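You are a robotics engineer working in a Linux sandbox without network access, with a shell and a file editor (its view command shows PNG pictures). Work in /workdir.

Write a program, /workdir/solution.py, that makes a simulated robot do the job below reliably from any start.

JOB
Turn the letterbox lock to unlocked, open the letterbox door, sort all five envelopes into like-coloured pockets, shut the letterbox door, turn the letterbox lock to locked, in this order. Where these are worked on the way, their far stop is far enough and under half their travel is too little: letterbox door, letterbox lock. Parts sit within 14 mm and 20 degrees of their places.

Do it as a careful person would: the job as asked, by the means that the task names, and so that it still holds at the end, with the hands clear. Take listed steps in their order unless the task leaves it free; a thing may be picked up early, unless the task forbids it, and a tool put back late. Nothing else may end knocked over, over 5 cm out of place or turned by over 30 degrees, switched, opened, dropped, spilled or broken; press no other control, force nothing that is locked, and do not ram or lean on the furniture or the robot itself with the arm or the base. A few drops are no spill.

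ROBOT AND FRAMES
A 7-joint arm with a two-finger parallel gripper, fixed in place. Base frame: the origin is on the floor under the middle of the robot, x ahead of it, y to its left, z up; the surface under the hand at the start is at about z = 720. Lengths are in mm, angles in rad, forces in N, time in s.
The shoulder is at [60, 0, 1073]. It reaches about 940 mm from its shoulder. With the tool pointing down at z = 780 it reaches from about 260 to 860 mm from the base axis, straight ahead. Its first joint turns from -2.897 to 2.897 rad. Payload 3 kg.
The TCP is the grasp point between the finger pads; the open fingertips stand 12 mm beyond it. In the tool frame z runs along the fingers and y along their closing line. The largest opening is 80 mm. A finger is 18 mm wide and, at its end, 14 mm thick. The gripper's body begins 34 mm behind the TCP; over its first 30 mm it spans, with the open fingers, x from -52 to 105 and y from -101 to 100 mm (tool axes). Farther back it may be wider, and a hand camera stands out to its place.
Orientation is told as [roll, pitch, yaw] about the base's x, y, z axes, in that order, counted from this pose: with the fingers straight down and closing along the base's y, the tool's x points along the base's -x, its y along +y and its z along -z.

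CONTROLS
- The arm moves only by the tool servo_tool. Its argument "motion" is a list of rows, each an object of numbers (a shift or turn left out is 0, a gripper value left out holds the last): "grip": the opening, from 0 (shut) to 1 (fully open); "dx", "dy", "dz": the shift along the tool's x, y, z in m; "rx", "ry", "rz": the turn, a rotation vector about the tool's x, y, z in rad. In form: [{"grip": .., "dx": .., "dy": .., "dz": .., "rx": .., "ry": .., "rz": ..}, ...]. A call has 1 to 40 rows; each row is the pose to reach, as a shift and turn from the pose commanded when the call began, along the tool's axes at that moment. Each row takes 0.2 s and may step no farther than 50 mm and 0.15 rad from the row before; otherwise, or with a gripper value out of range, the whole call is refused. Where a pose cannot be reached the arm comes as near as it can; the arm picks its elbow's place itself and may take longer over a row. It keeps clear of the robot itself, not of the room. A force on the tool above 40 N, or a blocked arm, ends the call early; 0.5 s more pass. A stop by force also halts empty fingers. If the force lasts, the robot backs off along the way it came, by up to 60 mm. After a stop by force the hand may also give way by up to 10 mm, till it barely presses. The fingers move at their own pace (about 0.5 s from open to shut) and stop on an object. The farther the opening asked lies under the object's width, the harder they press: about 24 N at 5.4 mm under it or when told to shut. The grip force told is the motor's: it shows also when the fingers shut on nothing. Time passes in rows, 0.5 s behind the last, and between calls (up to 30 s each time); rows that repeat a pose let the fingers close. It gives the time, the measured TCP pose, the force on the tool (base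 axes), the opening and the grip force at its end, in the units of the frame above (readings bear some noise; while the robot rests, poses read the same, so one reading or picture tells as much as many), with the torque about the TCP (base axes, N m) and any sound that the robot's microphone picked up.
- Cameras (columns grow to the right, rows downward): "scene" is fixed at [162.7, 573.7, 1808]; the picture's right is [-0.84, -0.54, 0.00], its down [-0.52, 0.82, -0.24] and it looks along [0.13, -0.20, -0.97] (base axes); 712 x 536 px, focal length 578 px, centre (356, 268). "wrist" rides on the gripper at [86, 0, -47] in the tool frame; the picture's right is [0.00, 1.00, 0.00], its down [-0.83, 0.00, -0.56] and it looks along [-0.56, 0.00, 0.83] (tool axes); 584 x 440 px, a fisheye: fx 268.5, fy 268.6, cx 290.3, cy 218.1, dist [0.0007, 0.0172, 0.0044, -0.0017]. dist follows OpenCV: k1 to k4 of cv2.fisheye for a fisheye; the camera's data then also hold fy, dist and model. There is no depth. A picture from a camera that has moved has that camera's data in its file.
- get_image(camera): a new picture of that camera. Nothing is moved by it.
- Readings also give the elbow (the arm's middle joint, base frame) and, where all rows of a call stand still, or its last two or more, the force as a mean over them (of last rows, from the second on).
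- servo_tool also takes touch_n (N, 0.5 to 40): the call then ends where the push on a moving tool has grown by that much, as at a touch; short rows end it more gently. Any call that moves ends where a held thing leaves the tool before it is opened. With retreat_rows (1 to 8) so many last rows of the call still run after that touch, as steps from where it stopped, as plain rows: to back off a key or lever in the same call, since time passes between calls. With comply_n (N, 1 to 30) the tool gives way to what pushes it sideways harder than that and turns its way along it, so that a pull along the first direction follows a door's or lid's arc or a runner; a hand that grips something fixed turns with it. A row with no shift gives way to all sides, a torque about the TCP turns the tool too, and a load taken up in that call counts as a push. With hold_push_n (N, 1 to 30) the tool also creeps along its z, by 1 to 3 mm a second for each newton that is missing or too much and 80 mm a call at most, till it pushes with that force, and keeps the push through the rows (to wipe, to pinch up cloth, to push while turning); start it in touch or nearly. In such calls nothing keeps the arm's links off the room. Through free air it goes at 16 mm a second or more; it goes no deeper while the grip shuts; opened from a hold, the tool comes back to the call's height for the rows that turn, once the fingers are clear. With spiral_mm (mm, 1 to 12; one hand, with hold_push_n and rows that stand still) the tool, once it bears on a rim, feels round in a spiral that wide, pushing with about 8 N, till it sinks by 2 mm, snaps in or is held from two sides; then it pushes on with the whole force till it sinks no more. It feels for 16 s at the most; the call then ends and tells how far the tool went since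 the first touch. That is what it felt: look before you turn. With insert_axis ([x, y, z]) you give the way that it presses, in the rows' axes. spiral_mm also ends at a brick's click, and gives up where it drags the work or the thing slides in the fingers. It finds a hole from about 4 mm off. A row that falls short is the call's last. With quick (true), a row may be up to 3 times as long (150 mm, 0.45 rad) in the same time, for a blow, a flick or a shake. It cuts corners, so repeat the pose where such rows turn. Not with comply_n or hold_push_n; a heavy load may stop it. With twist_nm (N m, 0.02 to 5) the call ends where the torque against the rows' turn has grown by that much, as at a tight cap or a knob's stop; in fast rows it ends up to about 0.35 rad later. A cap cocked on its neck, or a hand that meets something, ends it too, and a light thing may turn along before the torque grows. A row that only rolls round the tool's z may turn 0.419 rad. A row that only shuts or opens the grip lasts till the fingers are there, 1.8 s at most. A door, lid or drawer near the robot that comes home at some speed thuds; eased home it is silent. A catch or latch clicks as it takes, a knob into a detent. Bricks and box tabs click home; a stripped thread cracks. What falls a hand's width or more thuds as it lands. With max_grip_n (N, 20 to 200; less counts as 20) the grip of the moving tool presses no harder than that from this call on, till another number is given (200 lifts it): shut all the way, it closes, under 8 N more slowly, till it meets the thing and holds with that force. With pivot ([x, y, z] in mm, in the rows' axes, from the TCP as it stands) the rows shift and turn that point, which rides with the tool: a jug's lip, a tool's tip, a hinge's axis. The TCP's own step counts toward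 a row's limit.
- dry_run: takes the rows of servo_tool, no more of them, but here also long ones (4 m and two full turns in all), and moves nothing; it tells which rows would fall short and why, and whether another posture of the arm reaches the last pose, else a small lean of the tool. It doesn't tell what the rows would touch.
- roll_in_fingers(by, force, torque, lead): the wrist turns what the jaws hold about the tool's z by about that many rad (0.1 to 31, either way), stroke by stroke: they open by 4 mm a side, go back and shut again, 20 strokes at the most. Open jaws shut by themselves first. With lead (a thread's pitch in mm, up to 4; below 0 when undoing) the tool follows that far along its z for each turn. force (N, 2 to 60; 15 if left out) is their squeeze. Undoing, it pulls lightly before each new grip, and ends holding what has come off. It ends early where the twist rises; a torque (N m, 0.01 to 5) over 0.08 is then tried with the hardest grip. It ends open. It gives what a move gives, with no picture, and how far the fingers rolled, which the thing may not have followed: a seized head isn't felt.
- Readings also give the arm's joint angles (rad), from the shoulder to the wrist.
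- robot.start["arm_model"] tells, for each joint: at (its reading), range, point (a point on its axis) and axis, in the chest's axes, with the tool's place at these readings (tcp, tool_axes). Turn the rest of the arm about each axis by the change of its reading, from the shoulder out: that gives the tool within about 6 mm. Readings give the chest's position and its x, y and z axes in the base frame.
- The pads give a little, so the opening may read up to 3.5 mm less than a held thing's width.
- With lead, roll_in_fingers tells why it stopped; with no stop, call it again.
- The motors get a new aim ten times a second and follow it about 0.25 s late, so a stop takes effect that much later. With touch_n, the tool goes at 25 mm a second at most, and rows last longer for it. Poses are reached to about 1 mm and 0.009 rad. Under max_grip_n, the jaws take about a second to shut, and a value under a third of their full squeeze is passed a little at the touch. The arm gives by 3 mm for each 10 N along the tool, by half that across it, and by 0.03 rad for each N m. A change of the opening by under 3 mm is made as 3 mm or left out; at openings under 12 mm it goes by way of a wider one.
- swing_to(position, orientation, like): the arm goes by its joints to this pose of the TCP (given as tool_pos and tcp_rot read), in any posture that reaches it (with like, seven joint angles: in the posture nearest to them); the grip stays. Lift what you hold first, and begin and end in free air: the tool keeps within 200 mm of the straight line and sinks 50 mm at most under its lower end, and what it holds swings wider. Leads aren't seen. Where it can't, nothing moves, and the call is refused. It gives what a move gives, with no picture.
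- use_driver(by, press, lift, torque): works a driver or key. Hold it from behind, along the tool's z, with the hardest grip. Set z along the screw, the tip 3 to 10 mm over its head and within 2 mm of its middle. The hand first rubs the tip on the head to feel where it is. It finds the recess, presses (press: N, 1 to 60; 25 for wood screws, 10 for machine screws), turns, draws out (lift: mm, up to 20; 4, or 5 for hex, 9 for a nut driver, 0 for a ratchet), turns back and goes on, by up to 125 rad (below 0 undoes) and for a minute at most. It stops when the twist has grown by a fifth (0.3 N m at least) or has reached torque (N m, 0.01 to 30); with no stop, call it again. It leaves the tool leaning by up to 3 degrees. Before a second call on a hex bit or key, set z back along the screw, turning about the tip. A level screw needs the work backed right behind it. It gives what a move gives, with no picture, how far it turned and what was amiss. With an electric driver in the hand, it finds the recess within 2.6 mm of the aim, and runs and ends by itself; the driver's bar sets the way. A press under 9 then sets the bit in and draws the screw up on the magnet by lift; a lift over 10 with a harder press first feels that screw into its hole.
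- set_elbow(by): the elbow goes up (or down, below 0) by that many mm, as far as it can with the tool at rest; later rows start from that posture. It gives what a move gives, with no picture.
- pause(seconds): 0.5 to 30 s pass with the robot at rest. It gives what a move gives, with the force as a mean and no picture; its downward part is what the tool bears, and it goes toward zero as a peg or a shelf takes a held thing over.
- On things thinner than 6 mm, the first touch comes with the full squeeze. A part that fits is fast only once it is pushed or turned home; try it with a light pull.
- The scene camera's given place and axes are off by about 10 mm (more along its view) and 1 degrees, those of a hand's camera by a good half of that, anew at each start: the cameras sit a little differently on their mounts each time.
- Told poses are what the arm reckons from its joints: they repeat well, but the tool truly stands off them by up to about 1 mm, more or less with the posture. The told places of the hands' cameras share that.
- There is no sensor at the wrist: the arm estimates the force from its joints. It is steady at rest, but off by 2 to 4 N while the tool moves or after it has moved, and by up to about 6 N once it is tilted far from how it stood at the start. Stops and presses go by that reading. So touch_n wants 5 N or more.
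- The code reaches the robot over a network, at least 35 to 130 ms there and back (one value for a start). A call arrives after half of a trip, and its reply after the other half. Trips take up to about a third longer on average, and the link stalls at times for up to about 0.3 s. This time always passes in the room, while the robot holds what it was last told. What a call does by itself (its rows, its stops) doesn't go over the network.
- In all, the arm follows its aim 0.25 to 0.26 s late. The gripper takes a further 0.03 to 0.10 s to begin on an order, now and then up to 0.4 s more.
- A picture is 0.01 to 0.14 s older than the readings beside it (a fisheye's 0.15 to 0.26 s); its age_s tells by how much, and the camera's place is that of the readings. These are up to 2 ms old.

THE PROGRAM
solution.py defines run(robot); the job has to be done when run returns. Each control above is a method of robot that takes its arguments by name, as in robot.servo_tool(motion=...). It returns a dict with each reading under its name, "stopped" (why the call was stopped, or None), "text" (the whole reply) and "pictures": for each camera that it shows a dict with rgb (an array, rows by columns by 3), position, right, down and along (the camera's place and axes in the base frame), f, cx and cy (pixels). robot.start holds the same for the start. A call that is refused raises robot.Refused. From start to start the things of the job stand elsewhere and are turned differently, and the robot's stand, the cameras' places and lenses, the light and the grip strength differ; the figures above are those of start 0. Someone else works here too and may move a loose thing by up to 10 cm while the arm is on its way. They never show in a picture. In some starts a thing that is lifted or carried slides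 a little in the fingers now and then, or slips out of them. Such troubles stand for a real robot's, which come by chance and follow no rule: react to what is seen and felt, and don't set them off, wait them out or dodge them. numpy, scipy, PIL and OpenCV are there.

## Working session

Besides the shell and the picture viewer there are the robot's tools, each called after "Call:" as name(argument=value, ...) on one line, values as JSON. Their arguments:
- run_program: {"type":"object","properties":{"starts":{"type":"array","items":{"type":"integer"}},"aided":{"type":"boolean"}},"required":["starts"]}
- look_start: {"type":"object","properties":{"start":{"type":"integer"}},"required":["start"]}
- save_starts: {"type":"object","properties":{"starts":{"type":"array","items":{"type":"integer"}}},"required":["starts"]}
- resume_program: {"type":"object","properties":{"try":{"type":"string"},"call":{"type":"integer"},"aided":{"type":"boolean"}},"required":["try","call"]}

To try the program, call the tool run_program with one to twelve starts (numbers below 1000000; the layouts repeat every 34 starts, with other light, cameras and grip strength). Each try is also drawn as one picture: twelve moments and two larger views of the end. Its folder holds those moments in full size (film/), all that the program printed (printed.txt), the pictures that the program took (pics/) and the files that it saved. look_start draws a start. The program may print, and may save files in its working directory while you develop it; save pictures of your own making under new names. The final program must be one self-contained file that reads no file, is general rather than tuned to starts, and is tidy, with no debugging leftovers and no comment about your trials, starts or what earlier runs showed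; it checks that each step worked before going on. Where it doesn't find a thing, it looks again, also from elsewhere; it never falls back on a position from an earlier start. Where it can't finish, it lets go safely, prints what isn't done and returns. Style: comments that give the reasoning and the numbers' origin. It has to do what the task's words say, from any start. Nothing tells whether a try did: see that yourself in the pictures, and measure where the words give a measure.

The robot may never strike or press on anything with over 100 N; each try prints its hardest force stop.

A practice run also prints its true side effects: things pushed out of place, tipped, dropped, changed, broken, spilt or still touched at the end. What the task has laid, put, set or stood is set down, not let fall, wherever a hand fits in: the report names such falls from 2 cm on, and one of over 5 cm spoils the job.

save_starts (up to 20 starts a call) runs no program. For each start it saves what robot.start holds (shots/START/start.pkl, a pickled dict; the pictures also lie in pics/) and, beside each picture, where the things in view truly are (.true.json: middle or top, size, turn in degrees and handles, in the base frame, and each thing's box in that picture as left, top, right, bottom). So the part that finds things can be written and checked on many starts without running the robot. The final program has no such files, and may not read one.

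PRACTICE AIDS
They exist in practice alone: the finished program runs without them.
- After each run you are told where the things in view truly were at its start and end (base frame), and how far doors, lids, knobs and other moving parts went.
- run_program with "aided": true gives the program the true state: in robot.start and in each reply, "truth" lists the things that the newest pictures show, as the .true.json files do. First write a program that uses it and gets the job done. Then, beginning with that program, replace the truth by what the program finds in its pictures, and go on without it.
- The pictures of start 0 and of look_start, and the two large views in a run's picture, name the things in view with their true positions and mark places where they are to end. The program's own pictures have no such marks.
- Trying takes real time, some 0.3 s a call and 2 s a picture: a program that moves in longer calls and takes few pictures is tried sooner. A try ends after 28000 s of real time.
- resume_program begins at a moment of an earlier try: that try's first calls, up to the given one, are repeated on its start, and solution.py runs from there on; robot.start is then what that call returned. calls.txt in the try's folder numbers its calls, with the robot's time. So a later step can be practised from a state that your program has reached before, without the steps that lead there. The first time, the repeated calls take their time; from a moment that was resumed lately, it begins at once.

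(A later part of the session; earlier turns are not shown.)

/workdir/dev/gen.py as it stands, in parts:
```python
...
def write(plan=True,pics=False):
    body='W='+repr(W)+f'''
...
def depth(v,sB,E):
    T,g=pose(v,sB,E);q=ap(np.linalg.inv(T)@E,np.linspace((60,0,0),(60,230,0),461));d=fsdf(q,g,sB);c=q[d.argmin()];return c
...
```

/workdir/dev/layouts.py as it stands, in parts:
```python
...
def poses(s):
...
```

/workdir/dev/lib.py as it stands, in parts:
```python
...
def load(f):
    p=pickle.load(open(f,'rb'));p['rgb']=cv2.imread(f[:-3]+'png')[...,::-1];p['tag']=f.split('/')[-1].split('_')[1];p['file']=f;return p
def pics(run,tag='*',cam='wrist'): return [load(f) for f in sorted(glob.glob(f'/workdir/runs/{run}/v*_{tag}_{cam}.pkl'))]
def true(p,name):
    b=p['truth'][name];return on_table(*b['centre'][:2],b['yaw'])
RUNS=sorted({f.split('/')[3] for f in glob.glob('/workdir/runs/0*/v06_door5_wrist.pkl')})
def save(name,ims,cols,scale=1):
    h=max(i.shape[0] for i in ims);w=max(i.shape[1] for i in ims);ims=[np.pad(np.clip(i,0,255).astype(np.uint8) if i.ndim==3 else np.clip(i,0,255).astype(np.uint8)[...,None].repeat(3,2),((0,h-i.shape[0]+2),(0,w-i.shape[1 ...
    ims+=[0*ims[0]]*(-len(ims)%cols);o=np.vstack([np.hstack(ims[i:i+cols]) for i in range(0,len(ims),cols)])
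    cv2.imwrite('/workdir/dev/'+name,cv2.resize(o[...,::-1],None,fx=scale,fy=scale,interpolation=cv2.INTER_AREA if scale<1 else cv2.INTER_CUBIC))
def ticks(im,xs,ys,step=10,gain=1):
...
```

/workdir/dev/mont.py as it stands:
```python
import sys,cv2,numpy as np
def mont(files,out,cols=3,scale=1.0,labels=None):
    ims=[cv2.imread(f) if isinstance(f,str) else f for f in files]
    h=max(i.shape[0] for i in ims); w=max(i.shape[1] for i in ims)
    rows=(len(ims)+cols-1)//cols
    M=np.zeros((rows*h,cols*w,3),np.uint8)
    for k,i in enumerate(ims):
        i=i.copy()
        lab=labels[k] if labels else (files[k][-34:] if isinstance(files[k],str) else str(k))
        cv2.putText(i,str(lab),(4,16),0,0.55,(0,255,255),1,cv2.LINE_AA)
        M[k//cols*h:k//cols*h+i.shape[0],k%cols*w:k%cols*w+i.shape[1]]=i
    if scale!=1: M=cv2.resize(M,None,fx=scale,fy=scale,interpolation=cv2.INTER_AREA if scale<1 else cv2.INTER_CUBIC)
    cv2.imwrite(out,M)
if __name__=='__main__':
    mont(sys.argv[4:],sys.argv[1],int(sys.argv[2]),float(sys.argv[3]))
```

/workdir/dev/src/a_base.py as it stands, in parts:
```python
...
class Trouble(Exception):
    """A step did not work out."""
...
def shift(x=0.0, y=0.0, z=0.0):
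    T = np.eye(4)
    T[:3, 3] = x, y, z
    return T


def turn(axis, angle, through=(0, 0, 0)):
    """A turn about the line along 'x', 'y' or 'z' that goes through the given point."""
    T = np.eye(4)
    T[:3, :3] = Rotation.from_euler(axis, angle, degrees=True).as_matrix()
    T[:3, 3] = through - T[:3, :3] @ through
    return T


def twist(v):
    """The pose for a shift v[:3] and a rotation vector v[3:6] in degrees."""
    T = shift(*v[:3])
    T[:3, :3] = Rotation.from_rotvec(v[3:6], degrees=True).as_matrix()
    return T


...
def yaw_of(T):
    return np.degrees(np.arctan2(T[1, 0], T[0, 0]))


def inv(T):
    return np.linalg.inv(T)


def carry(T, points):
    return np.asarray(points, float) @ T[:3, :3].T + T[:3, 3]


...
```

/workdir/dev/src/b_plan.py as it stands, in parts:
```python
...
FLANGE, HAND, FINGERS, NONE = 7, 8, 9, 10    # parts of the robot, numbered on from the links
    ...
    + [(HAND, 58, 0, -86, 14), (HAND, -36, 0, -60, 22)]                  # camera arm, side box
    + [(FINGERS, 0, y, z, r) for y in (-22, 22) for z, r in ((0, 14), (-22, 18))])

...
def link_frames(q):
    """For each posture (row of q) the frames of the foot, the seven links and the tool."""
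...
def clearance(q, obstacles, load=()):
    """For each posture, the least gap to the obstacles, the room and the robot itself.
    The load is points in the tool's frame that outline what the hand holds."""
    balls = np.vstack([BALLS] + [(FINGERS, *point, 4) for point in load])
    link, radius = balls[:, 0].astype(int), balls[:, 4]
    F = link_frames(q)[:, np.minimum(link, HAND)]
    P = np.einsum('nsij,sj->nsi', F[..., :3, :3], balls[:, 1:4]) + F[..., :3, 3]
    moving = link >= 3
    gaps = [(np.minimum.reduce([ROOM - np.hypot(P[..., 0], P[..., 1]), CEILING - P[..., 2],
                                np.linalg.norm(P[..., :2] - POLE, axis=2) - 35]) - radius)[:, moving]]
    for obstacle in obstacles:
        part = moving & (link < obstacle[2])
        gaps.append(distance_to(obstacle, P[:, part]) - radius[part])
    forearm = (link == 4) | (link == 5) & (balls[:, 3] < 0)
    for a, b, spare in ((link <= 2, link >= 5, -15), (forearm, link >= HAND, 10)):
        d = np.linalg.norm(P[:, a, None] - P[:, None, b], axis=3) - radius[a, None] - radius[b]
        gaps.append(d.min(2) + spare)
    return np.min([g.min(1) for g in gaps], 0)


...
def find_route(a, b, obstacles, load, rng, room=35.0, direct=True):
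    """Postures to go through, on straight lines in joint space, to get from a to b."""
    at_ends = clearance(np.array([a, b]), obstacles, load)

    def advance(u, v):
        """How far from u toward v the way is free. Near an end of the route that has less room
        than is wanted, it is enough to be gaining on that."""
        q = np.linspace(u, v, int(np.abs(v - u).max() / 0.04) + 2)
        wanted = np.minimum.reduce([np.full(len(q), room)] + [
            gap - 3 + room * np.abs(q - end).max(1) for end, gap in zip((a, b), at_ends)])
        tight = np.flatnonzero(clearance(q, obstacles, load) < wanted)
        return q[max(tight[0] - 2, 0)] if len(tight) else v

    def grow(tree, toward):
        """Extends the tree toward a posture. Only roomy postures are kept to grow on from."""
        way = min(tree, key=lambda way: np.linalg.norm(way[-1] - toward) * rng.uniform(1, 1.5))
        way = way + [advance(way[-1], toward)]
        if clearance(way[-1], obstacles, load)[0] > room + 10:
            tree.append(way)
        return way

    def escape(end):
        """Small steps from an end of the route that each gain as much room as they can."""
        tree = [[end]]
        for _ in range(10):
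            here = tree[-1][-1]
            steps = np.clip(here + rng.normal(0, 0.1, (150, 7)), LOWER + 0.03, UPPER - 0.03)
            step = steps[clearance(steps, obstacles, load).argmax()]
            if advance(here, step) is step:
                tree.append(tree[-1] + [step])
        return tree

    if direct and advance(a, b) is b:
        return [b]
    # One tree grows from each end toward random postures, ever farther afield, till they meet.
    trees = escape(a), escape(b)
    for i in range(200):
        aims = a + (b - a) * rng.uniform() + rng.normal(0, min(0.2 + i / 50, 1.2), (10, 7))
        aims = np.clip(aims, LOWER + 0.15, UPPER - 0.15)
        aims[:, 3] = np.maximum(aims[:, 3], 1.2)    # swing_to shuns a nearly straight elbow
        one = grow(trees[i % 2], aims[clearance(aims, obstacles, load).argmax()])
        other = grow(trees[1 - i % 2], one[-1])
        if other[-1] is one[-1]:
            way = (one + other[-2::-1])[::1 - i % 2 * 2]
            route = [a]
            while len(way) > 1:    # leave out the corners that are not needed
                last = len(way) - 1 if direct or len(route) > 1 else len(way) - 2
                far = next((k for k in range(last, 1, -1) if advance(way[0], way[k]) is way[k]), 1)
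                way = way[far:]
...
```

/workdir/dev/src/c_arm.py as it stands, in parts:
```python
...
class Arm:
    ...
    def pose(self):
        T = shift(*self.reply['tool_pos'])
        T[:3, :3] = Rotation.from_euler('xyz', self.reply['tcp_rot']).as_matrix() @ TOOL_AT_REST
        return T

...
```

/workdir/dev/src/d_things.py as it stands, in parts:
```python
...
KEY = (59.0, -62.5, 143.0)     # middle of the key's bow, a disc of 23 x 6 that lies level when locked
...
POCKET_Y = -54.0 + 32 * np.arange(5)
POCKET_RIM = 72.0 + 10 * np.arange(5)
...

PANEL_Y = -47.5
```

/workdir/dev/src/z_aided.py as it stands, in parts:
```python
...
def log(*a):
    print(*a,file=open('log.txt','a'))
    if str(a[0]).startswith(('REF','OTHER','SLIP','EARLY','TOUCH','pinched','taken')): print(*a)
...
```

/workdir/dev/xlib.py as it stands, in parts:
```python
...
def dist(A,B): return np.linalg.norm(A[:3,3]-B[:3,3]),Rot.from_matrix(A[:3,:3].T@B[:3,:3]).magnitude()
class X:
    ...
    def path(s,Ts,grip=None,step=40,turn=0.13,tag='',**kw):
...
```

```bash
cd /workdir/dev
python - <<'E'
import re
s=open('src/b_plan.py').read()
s=s.replace("""    + [(FINGERS, 0, y, z, r) for y in (-22, 22) for z, r in ((0, 14), (-22, 18))])""","""    + [(FINGERS, 0, y, z, r) for y in (-48, -16, 16, 48) for z, r in ((0, 14), (-22, 18))])""")
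s=s.replace('''"""For each posture, the least gap to the obstacles, the room and the robot itself.''','''"""For each posture, the gaps to the room, to each obstacle and to the robot itself.''')
s=s.replace("    return np.min([g.min(1) for g in gaps], 0)","    return np.transpose([g.min(1) for g in gaps])")
s=s.replace("""    at_ends = clearance(np.array([a, b]), obstacles, load)
""","""    def gaps(q):
        \"\"\"swing_to refuses a nearly straight elbow (0.47 rad), so that counts as an obstacle.\"\"\"
        q = np.atleast_2d(q)
        return np.c_[clearance(q, obstacles, load), 100 * (q[:, 3] - 0.65)]

    at_ends = gaps([a, b])
""")
s=s.replace("""        wanted = np.minimum.reduce([np.full(len(q), room)] + [
            gap - 3 + room * np.abs(q - end).max(1) for end, gap in zip((a, b), at_ends)])
        tight = np.flatnonzero(clearance(q, obstacles, load) < wanted)
""","""        gained = [gap - 3 + room * np.abs(q - end).max(1, keepdims=True) for end, gap in zip((a, b), at_ends)]
        tight = np.flatnonzero((gaps(q) < np.minimum(np.minimum(*gained), room)).any(1))
""")
s=s.replace("if clearance(way[-1], obstacles, load)[0] > room + 10:","if gaps(way[-1]).min() > room + 10:")
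s=s.replace("steps[clearance(steps, obstacles, load).argmax()]","steps[gaps(steps).min(1).argmax()]")
s=s.replace("""        aims[:, 3] = np.maximum(aims[:, 3], 1.2)    # swing_to shuns a nearly straight elbow
""","")
s=s.replace("aims[clearance(aims, obstacles, load).argmax()]","aims[gaps(aims).min(1).argmax()]")
open('src/b_plan.py','w').write(s)
s=open('src/a_base.py').read()
s=s.replace('''    """The pose for a shift v[:3] and a rotation vector v[3:6] in degrees."""
    T = shift(*v[:3])
    T[:3, :3] = Rotation.from_rotvec(v[3:6], degrees=True).as_matrix()
    return T
''','''    """The pose for a shift v[:3] and a rotation vector v[3:6] in degrees; also for many rows."""
    v = np.array(v, float)
    T = np.zeros(v.shape[:-1] + (4, 4))
    T[..., :3, :3] = Rotation.from_rotvec(v[..., 3:6], degrees=True).as_matrix()
    T[..., :3, 3], T[..., 3, 3] = v[..., :3], 1
    return T
''')
s=s.replace('''    return np.asarray(points, float) @ T[:3, :3].T + T[:3, 3]
''','''    return np.asarray(points, float) @ T[:3, :3].T + T[:3, 3]
''')
open('src/a_base.py','w').write(s)
E
cat > src/e1_view.py <<'E'

# ------------------------------------------------------------------ pictures

class View:
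    """A picture, with the camera's told pose and the arm's joints when it was taken."""

    def __init__(self, picture, joints):
        self.joints = joints
        self.pose = shift(*picture['position'])
        self.pose[:3, :3] = np.c_[picture['right'], picture['down'], picture['along']]
        self.told = self.pose
        self.focal = np.float32([picture['f'], picture.get('fy', picture['f'])])
        self.centre = np.float32([picture['cx'], picture['cy']])
        self.dist = picture.get('dist')
        self.rgb = np.asarray(picture['rgb'], np.float32)
        # Lightness, redness and yellowness as logarithms: differences between two spots then
        # depend neither on the exposure nor on the colour cast.
        r, g, b = np.log(cv2.GaussianBlur(self.rgb, (0, 0), 0.6) + 8).transpose(2, 0, 1)
        self.tones = np.dstack([(r + g + b) / 3, r - g, (r + g) / 2 - b])

    def project(self, p):
        """Pixels of points in the camera's own axes; far off the picture if they are not in view."""
        off_axis = np.hypot(p[..., :1], p[..., 1:2]) + 1e-6
        angle = np.arctan2(off_axis, p[..., 2:])
        bent = np.tan(angle) if self.dist is None else angle * np.polyval(np.float32([*self.dist[::-1], 1]), angle ** 2)
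        return np.where(angle < FIELD, p[..., :2] * (bent / off_axis) * self.focal + self.centre, -9).astype(np.float32)

    def sample(self, poses, points):
        """The tones at a thing's points, for each of many poses of it; nan where not in view."""
        local = (inv(self.pose) @ poses).astype(np.float32)
        p = np.float32(points) @ local[:, :3, :3].transpose(0, 2, 1) + local[:, None, :3, 3]
        return cv2.remap(self.tones, self.project(p), None, cv2.INTER_LINEAR, borderValue=(np.nan,) * 3)

    def flatten(self, frame, xs, ys):
        """The picture as it lies on the x-y plane of a frame: a row for each y, a column for each x."""
        x, y = np.meshgrid(xs, ys)
        pixels = self.project(carry(inv(self.pose) @ frame, np.stack([x, y, 0 * x], -1)))
        return cv2.remap(self.rgb, pixels, None, cv2.INTER_CUBIC)


FIELD = 1.05    # rad from the axis, up to which the fisheye's round picture is clean


def upright(y):
    """The plane at this y of a thing's frame, with its x along x and its y along z."""
    return shift(y=y) @ turn('x', 90)


def calibrate(views, box):
    """How the wrist camera really sits on the hand and how far off the joints' zeros are: the
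    values for which the details of the door's painted panel fall on the same spots in all views.
    Also gives the letterbox's pose with the door's plane corrected, and the misfit that is left."""
    xs, zs = np.arange(-75, 75, 0.4), np.arange(35, 247, 0.4)
    panel = box @ upright(PANEL_Y)
    sift, found = cv2.SIFT_create(contrastThreshold=0.02), []
    for view in views:
        grey = cv2.normalize(view.flatten(panel, xs, zs).mean(2), None, 0, 255, cv2.NORM_MINMAX, cv2.CV_8U)
        keys, looks = sift.detectAndCompute(grey, None)
        spots = np.array([(*k.pt, 0) for k in keys]).reshape(-1, 3) * 0.4 + (xs[0], zs[0], 0)
        found.append((spots, looks, carry(inv(view.pose) @ panel, spots)))
    matches = []    # for each detail seen twice: the two views and the rays in their cameras' axes
    for i, j in zip(*np.triu_indices(len(views), 1)):
        (spots_i, looks_i, rays_i), (spots_j, looks_j, rays_j) = found[i], found[j]
        if min(len(spots_i), len(spots_j)) < 2:
            continue
        for best, second in cv2.BFMatcher().knnMatch(looks_i, looks_j, 2):
            a, b = best.queryIdx, best.trainIdx
            if (best.distance < 0.7 * second.distance and np.linalg.norm(spots_i[a] - spots_j[b]) < 30
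                    and np.linalg.norm(spots_i[a, :2] - KEY[::2]) > 25):    # the key stands out of the plane
                matches.append(((i, j), (rays_i[a], rays_j[b])))
    if len(matches) < 200:
        raise Trouble('too little of the letterbox door is seen')
    which, rays = map(np.array, zip(*matches))
    joints, told = np.array([v.joints for v in views]), np.array([v.told for v in views])

    def unpack(v):
        # An offset of the first or the last joint can't be told from a shift of the box or the camera.
        return twist(v[:6]), np.radians([0, *v[6:11], 0]), box @ shift(y=v[11]) @ turn('z', v[12])

    def misfit(v):
        mount, offsets, moved = unpack(v)
        eyes = (inv(moved @ upright(PANEL_Y)) @ arm_error(joints, offsets) @ told @ mount)[which]
        d = np.einsum('nkij,nkj->nki', eyes[..., :3, :3], rays)
        spots = eyes[..., :2, 3] - d[..., :2] * eyes[..., 2:3, 3] / d[..., 2:]
        return np.r_[(spots[:, 0] - spots[:, 1]).ravel(), 0.03 * v[:6], 3 * v[6:11]]

    v = np.zeros(13)
    for scale in (3, 0.3):
        result = least_squares(misfit, v, loss='soft_l1', f_scale=scale)
        v = result.x
    return *unpack(v), np.median(np.abs(result.fun))
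E
cat >> src/b_plan.py <<'E'


def arm_error(q, offsets):
    """What takes the told pose of the hand to the true one, if the joints' zeros are off."""
    return link_frames(q + offsets)[:, HAND] @ inv(link_frames(q)[:, HAND])
E
cat > cal.py <<'E'
exec(open('lib.py').read())
np.set_printoptions(precision=2)
C={}
for r in RUNS:
    ps=pics(r,'door?');B=true(ps[-1],'letterbox');t=time.time()
    m,o,b,res=calibrate([View(p,p['q']) for p in ps],B);C[r]=(m,o);D=inv(B)@b
    print(r,len(ps),m[:3,3],Rotation.from_matrix(m[:3,:3]).as_rotvec(degrees=True),np.degrees(o[1:6]),D[1,3].round(2),yaw_of(D).round(2),res.round(2),round(time.time()-t,1))
pickle.dump(C,open('cal.pkl','wb'))
E
python cal.py; cat >> lib.py <<'E'
CAL=pickle.load(open('/workdir/dev/cal.pkl','rb')) if os.path.exists('/workdir/dev/cal.pkl') else {}
def view(p,cal=True):
    v=View(p,p['q']);v.p=p
    if cal: m,o=CAL[p['file'].split('/')[3]];v.pose=arm_error(p['q'],o)[0]@v.told@m
    return v
def px(v,T,pts): return v.project(carry(inv(v.pose)@T,pts))
E
```

```text
021_start0 6 [-3.92 -1.37 -0.04] [ 0.6  -0.09  0.12] [ 0.    0.01 -0.12  0.21  0.15] 1.45 -0.7 0.36 0.6
022_start0 6 [-4.14 -1.95  3.31] [ 0.6  -0.06  0.13] [-0.01  0.05 -0.05 -0.02  0.09] 1.24 -0.45 0.28 0.6
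023_start0 6 [-3.8  -2.78  2.65] [ 0.56 -0.07 -0.04] [-0.01 -0.13 -0.2  -0.11 -0.1 ] 3.97 -0.36 0.19 0.6
023_start7 6 [-0.77 -3.88 -4.99] [-0.51  0.13 -0.1 ] [-0.05  0.04  0.07 -0.27  0.01] -1.62 -0.18 0.23 0.8
023_start9 6 [4.63 4.62 1.64] [-0.55  0.21 -0.75] [ 0.06  0.18 -0.1   0.35  0.13] 0.51 0.61 0.25 0.7
025_start0 6 [-3.53 -2.4   5.45] [ 0.59 -0.25  0.46] [-0.17  0.21  0.08 -0.13 -0.03] -0.5 -0.35 0.2 0.6
025_start1 6 [ 2.42  7.07 -9.96] [-0.55  0.4  -0.14] [-0.2   0.08  0.46 -0.05  0.03] -5.07 0.68 0.25 0.7
025_start2 6 [  0.43   2.87 -11.61] [-0.26 -0.13  0.21] [-0.04  0.07  0.03 -0.1   0.13] 0.83 -0.37 0.21 0.8
025_start3 6 [  2.28 -10.34   0.3 ] [-0.48 -0.45  0.26] [ 0.03 -0.08  0.1   0.01  0.  ] 0.51 -0.81 0.21 0.8
025_start4 6 [-4.18 -5.53 -8.04] [-1.26 -0.2  -0.3 ] [ 0.41  0.27 -0.31 -1.01  0.07] -4.16 0.58 0.31 0.9
025_start5 6 [-2.15  0.38 -6.35] [-0.28  0.36  0.08] [ 0.3   0.01 -0.18 -0.21  0.39] 1.37 -0.12 0.31 0.8
025_start8 6 [ 1.75 -1.42 12.45] [-0.51  0.22 -0.18] [-0.06  0.13 -0.12 -0.23 -0.15] 4.1 -0.2 0.32 0.8
026_start10 6 [ 2.15  5.22 -0.55] [-0.38 -0.11 -0.12] [-0.08 -0.06  0.09 -0.04  0.1 ] -1.55 -0.41 0.26 0.8
026_start11 6 [-2.87  4.94 -0.58] [ 0.14  0.48 -0.55] [-0.12  0.03 -0.08 -0.12 -0.26] 4.55 0.01 0.25 0.7
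026_start12 6 [6.05 6.67 3.76] [0.61 0.21 0.43] [ 0.22  0.25 -0.28  0.02  0.23] 2.22 0.21 0.25 0.8
026_start13 6 [-2.52  4.07  6.94] [ 0.66 -0.17  0.36] [ 0.03  0.04 -0.02  0.45  0.24] 1.87 -0.58 0.22 0.7
026_start14 6 [-4.96 -0.51 -1.27] [-0.11  0.9  -1.77] [-0.03  0.01  0.    0.95 -0.4 ] 1.37 0.96 0.25 0.7
026_start4 6 [ -8.14  -6.85 -12.23] [-0.59  0.33 -1.78] [-0.11 -0.25 -0.04  0.65 -0.78] 2.84 0.7 0.25 0.8
```

```bash
cd /workdir/dev; sed -i "s#0\*/v06_door5_wrist.pkl#0*/v0[89]_door6_wrist.pkl#" lib.py; python cal.py; cat > w1.py <<'E'
exec(open('lib.py').read())
xs=np.arange(-115,115,.4);zs=np.arange(300,-5,-.4)
ims=[]
for y in(-47.5,-50):
    A=[]
    for r in RUNS:
        ps=pics(r,'door[0356]');B=true(ps[-1],'letterbox')
        for p in ps[:1]: a=view(p).flatten(B@upright(y),xs,zs);A.append(a/np.median(a[250:550,120:450],(0,1))*170)
    ims.append(ticks(np.mean(A,0),xs,zs))
save('m1.png',ims,2,1.3)
E
python w1.py
```

```text
028_start15 8 [-4.2  -1.26 -4.  ] [ 0.15  0.42 -0.16] [ 0.03 -0.03 -0.06 -0.01 -0.05] 1.62 -0.37 0.15 1.5
028_start16 8 [-3.37 -0.2   5.98] [-0.04 -0.57 -0.28] [ 0.    0.08  0.03 -0.02 -0.02] 0.06 0.28 0.17 1.0
028_start17 8 [ 0.61 -7.44  1.63] [ 0.23 -0.29 -0.01] [ 0.04  0.02 -0.01 -0.01  0.07] 1.98 -0.05 0.15 1.8
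028_start18 8 [-1.83  0.76 -9.33] [ 0.43 -0.39  0.45] [-0.13  0.05 -0.01 -0.16  0.06] 2.34 -0.45 0.17 1.4
028_start19 8 [1.7  4.49 2.28] [0.11 0.31 0.24] [ 0.01 -0.03 -0.01 -0.05 -0.  ] 1.12 -0.06 0.17 1.5
028_start20 7 [ 3.62 -5.34 -3.95] [ 0.08  0.3  -0.52] [-0.05  0.07  0.01 -0.09 -0.01] 0.96 -0.21 0.17 0.8
028_start21 8 [ 1.66  6.57 -5.3 ] [0.23 0.05 0.11] [-0.07 -0.02  0.1  -0.22  0.06] -1.04 -0.18 0.15 1.7
028_start4 7 [-5.36 -6.18 -7.2 ] [-0.96 -0.04 -0.77] [ 0.1  -0.02 -0.1  -0.09  0.03] -0.07 0.07 0.15 1.0
029_start4 7 [-5.65 -6.49 -6.38] [-1.02  0.07 -0.72] [ 0.06  0.01 -0.11 -0.13  0.01] -0.16 0.24 0.16 1.1
030_start4 7 [-5.17 -6.17 -7.11] [-0.96 -0.09 -0.53] [ 0.03  0.04 -0.05 -0.12  0.01] -0.81 0.05 0.15 1.2
```

View /workdir/dev/m1.png

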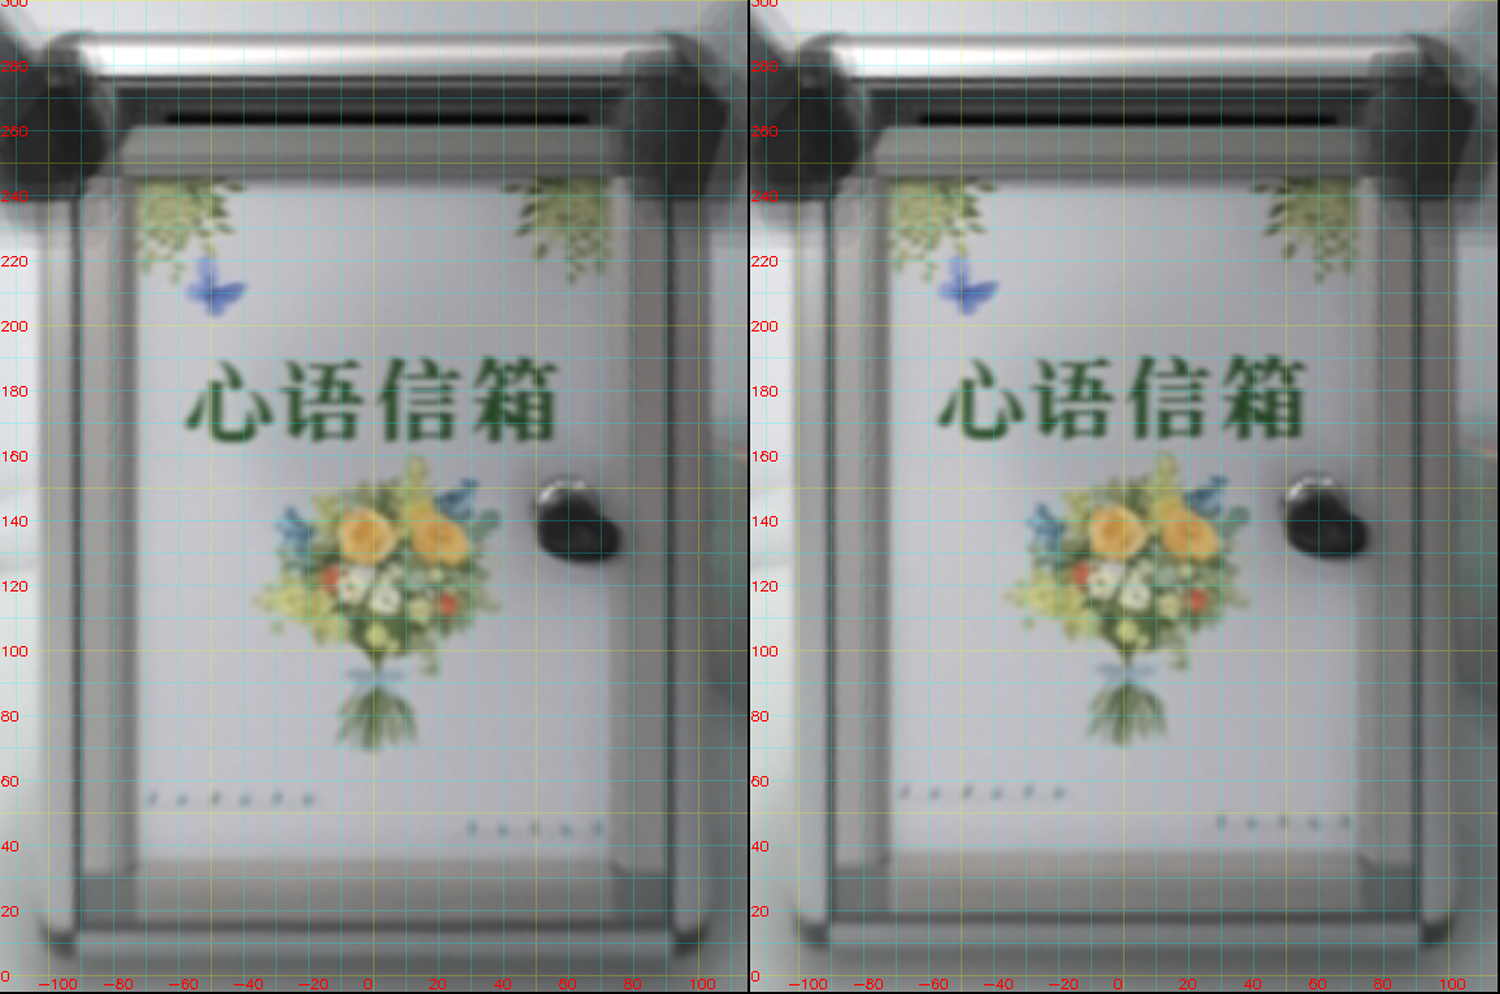

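```bash
cd /workdir/dev; sed -i 's/^PANEL_Y = -47.5/PANEL_Y = -47.0/' src/d_things.py; python cal.py >/dev/null; cat > w2.py <<'E'
exec(open('lib.py').read())
xs=np.arange(-140,140,.5);ims=[]
for r in RUNS[:8]:
    p=pics(r,'racktop')[0];v=view(p);R=true(p,'sorting rack');print(r,carry(inv(R),v.pose[:3,3]))
    rows=[v.flatten(R@shift(z=z),xs,np.arange(y+16,y-16,-.5)) for y,z in list(zip(POCKET_Y,POCKET_RIM))[::-1]]
    im=np.vstack(rows);ims.append(ticks(im,xs,np.arange(90,-70,-.5),gain=1.6) if len(ims)<2 else im*1.6)
save('m1.png',ims,3,1.1)
E
python w2.py
```

```text
028_start15 [119.2   4.2 309.5]
028_start16 [113.7   4.1 301.9]
028_start17 [119.6  -0.2 301.8]
028_start18 [119.4   1.1 316.8]
028_start19 [111.7  -1.8 308. ]
028_start20 [122.7  -2.7 308.1]
028_start21 [112.3  -2.3 315.6]
028_start4 [124.2   5.  309. ]
```

View /workdir/dev/m1.png

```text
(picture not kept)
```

```bash
cd /workdir/dev; cat >> src/e1_view.py <<'E'


def probes(spots, others, contrast, signed=True):
    """Tests for a thing's looks. Each compares a spot with another, given in the thing's frame, and
    is met if their tones differ by contrast or more (either way round if not signed)."""
    spots, others, contrast = np.broadcast_arrays(np.float32(spots), np.float32(others), np.float32(contrast))
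    weights = contrast / (contrast ** 2).sum(-1, keepdims=True)
    return np.concatenate([spots, others, weights, np.full_like(spots[..., :1], signed)], -1).reshape(-1, 10)


def rate(views, looks, poses):
    """How well a thing's looks are met at each of these poses: 1 if fully, 0 by chance."""
    total = np.zeros(len(poses))
    for view in views:
        for i in range(0, len(poses), 2000):
            tones = view.sample(poses[i:i + 2000], np.vstack([looks[:, :3], looks[:, 3:6]]))
            met = np.tanh(2 * np.einsum('npk,pk->np', np.subtract(*np.split(tones, 2, 1)), looks[:, 6:9]))
            total[i:i + 2000] += np.nan_to_num(np.where(looks[:, 9], met, np.abs(met))).mean(1)
    return total / len(views)


def fit(views, looks, frame, spread, tries=3000):
    """The pose near frame at which a thing's looks are met best, and its rating. Spread is how far
    to search along and about the frame's axes. The best tries are bred on in ever smaller steps."""
    rng = np.random.default_rng(0)
    spread = np.float32(spread)
    v = rng.uniform(-1, 1, (tries, 6)) * spread
    step = spread / tries ** (1 / np.count_nonzero(spread))
    for keep in (tries // 100 + 30, 40, 30, 20, 15, 10, 10, 10, 10, 1):
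        rating = rate(views, looks, frame @ twist(v))
        best = v[np.argsort(-rating)[:keep]]
        v = np.vstack([best, np.repeat(best, 15, 0) + rng.normal(0, 1, (15 * keep, 6)) * step])
        step *= 0.72
    return frame @ twist(best[0]), rating.max()


def grid(xs, ys, zs):
    return np.stack(np.meshgrid(xs, ys, zs, indexing='ij'), -1).reshape(-1, 3)
E
cat > w3.py <<'E'
exec(open('lib.py').read())
np.set_printoptions(precision=2)
# tones relative to the picture's median
names='brown red purple orange teal'.split();T={n:[] for n in names};Cc={n:[] for n in names}
for r in RUNS[:8]:
    p=pics(r,'racktop')[0];v=view(p);R=true(p,'sorting rack');g=np.nanmedian(v.tones[40:300,80:500],(0,1))
    for n,y,z in zip(names,POCKET_Y,POCKET_RIM): T[n].append(v.sample(R[None],grid(np.linspace(-90,110,11),[y-8.5,y+8.5],z))[0].mean(0)-g)
    p=pics(r,'survey10')[0];v=view(p);g=np.nanmedian(v.tones[40:300,80:500],(0,1))
    for n in names[1:]:
        b=p['truth'][n+' envelope'];E=shift(*b['centre'])@turn('z',b['yaw'])@turn('x',-5)@shift(z=55)
        Cc[n].append(v.sample(E[None],grid(np.linspace(-90,90,11),0,[-6,-12]))[0].mean(0)-g)
    p=pics(r,'open')[0];v=view(p);g=np.nanmedian(v.tones[40:300,80:500],(0,1));B=true(p,'letterbox');Cc['brown'].append(v.sample(B[None],grid([-20,10,40],7.7,112))[0].mean(0)-g)
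for n in names: print(n,np.mean(T[n],0),np.std(T[n],0),'card',np.nanmean(Cc[n],0),np.nanstd(Cc[n],0))
def rim_probes(w=8.5,L=121):
    out=[]
    for y,z in zip(POCKET_Y,POCKET_RIM):
        for s in(-1,1):
            a=grid(np.linspace(-100,100,6),y+s*w,z);out+=[probes(a,a+(0,3.5,0),(.6,0,0)),probes(a,a-(0,3.5,0),(.6,0,0))]
            a=grid(s*L,[y-4,y+4],z);out+=[probes(a,a-(s*4,0,0),(.6,0,0)),probes(a+(s*-1,0,0),a+(s*4,0,0),np.r_[0,np.mean(T[names[int((y+54)/32)]],0)[1:]])]
    return np.vstack(out)
xs=np.arange(-135,135,.25);A=[]
for r in RUNS[:8]:
    p=pics(r,'racktop')[0];v=view(p);R=true(p,'sorting rack');t=time.time();F,q=fit([v],rim_probes(),R,(10,10,0,0,0,4));D=inv(R)@F;print(r,D[:2,3],yaw_of(D).round(2),q.round(2),round(time.time()-t,2))
    a=np.vstack([v.flatten(F@shift(z=z),xs,np.arange(y+16,y-16,-.25)) for y,z in list(zip(POCKET_Y,POCKET_RIM))[::-1]]);A.append(a/a.mean()*90)
save('m1.png',[ticks(np.mean(A,0),xs,np.arange(90,-70,-.25))],1,1.6)
E
python w3.py
```

```text
brown [-0.25  0.22  0.43] [0.11 0.02 0.04] card [0.07 0.16 0.44] [0.14 0.06 0.08]
red [-0.44  0.67  0.37] [0.13 0.05 0.03] card [-0.58  0.68  0.47] [0.13 0.01 0.02]
purple [-0.17  0.21 -0.27] [0.11 0.02 0.02] card [ 0.03  0.18 -0.21] [0.13 0.03 0.02]
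orange [-0.26  0.44  0.8 ] [0.11 0.03 0.09] card [-0.33  0.38  0.72] [0.14 0.03 0.06]
teal [-0.26 -0.5  -0.24] [0.15 0.1  0.05] card [-0.39 -0.4  -0.18] [0.13 0.03 0.02]
028_start15 [ 1.24 -1.35] -0.14 0.7 0.12
028_start16 [2.15 1.42] 0.65 0.77 0.11
028_start17 [ 0.73 -1.28] -0.09 0.79 0.11
028_start18 [-0.5   0.55] -0.14 0.7 0.12
028_start19 [ 1.99 -1.12] -0.18 0.78 0.12
028_start20 [ 1.29 -0.76] 0.15 0.75 0.12
028_start21 [ 0.06 -1.13] -0.15 0.86 0.11
028_start4 [ 0.39 -0.4 ] 0.54 0.8 0.11
```

View /workdir/dev/m1.png

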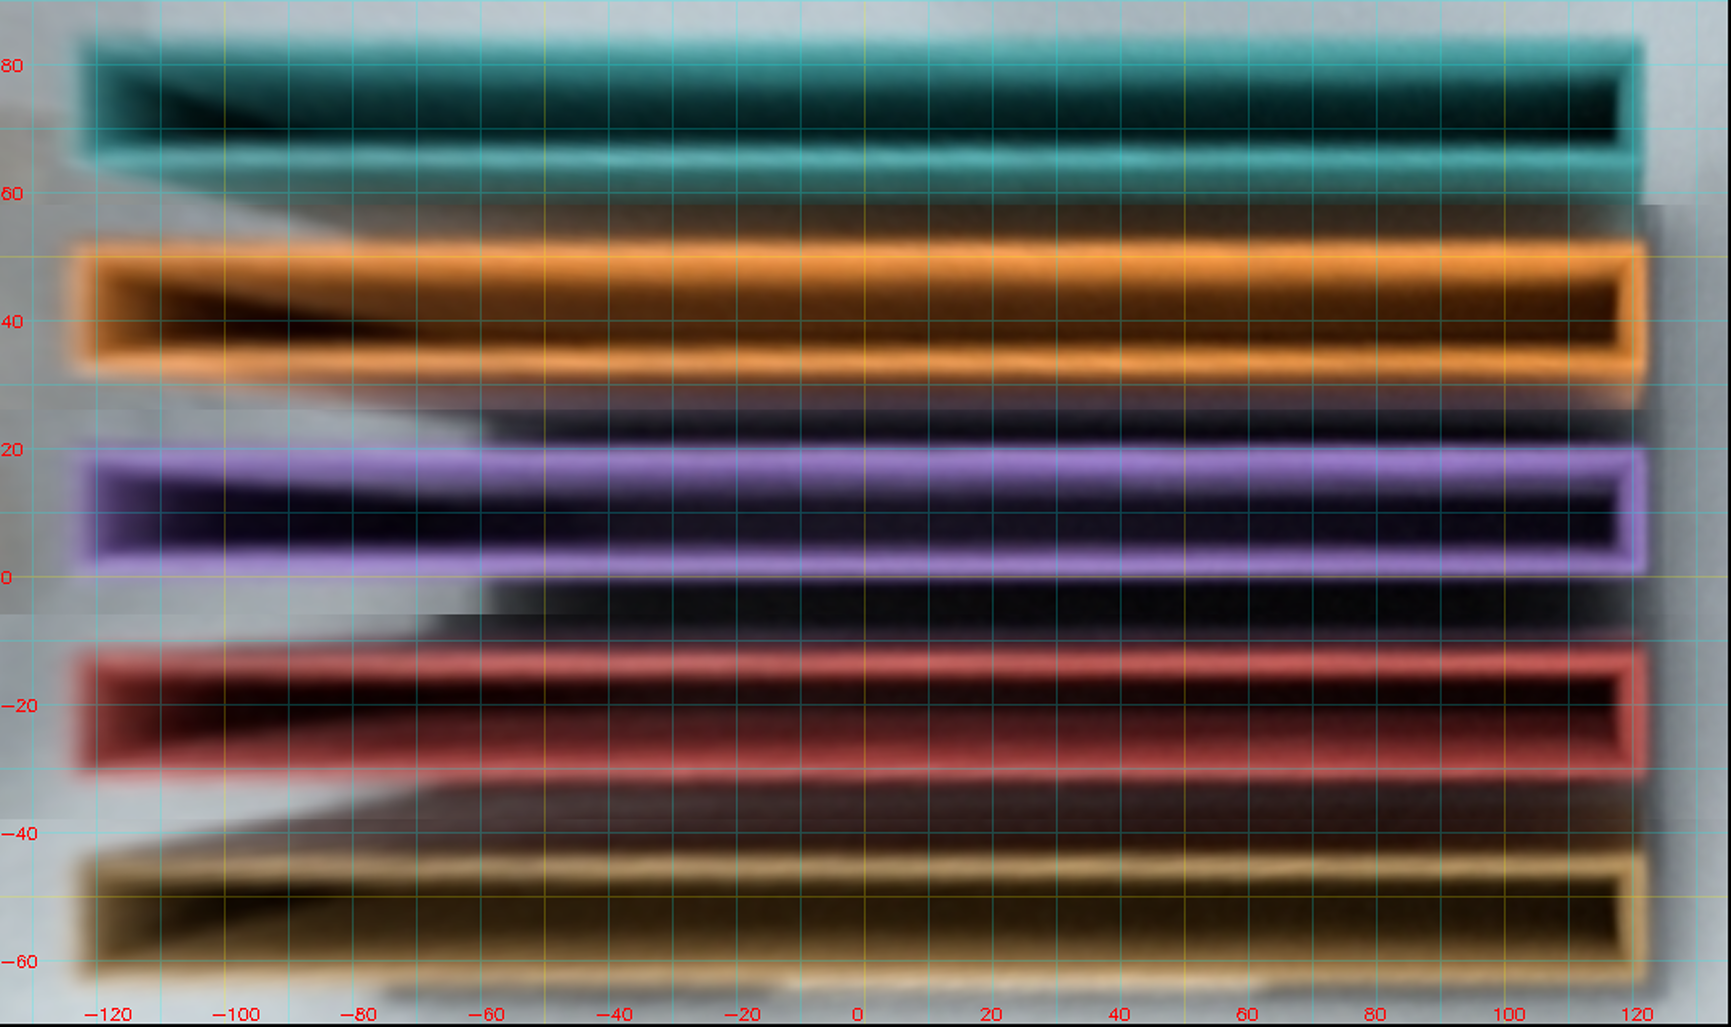

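```bash
cd /workdir/dev
cat > w4.py <<'E'
exec(open('lib.py').read())
xs=np.arange(-140,140,.5);ys=np.arange(80,-80,-.5);ims=[]
for r in RUNS[1:4]:
  for tag,z in(('standtop',116),('stand2',116),('stand1',36)):
    p=pics(r,tag)[0];v=view(p);S=true(p,'letter stand');print(r,tag,carry(inv(S),v.pose[:3,3]),[(carry(inv(S),b['centre']).round().tolist(),b['tilt']) for n,b in p['truth'].items() if 'envel' in n and tag=='standtop' and 'brown' not in n])
    ims.append(ticks(v.flatten(S@shift(z=z),xs,ys),xs,ys,gain=1.5))
for r in RUNS[1:4]:
    p=pics(r,'steep')[0];v=view(p);S=true(p,'letter stand');ims.append(ticks(v.flatten(S@shift(z=36),xs,ys),xs,ys,gain=1.2))
    g=np.nanmedian(v.tones[40:300,80:500],(0,1));print((v.sample(S[None],grid([-60,0,60],[-32,32],36))[0].mean(0)-g).round(2).tolist())
save('m1.png',ims,3,1.1)
E
python w4.py
```

```text
028_start16 standtop [111.1   2.7 302.5] [([-1.0, 20.0, 61.0], 85), ([-1.0, -45.0, 61.0], 85), ([-0.0, 52.0, 61.0], 85), ([-0.0, -12.0, 61.0], 85)]
028_start16 stand2 [ 80.5  42.6 288.6] []
028_start16 stand1 [ 82.2  10.6 289.4] []
028_start17 standtop [121.5  -0.1 301.3] [([1.0, 20.0, 61.0], 85), ([0.0, -45.0, 61.0], 85), ([0.0, 51.0, 61.0], 85), ([-0.0, -12.0, 61.0], 85)]
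028_start17 stand2 [-91.   40.9 288.6] []
028_start17 stand1 [ 90.3   7.9 288.8] []
028_start18 standtop [119.1   2.6 317.2] [([1.0, 19.0, 61.0], 85), ([-1.0, -45.0, 61.0], 85), ([0.0, 52.0, 61.0], 85), ([-1.0, -13.0, 61.0], 85)]
028_start18 stand2 [ 91.   44.  303.6] []
028_start18 stand1 [ 89.8  12.3 303.9] []
[-0.17000000178813934, 0.2800000011920929, 0.49000000953674316]
[nan, nan, nan]
[-0.27000001072883606, 0.2800000011920929, 0.5]
```

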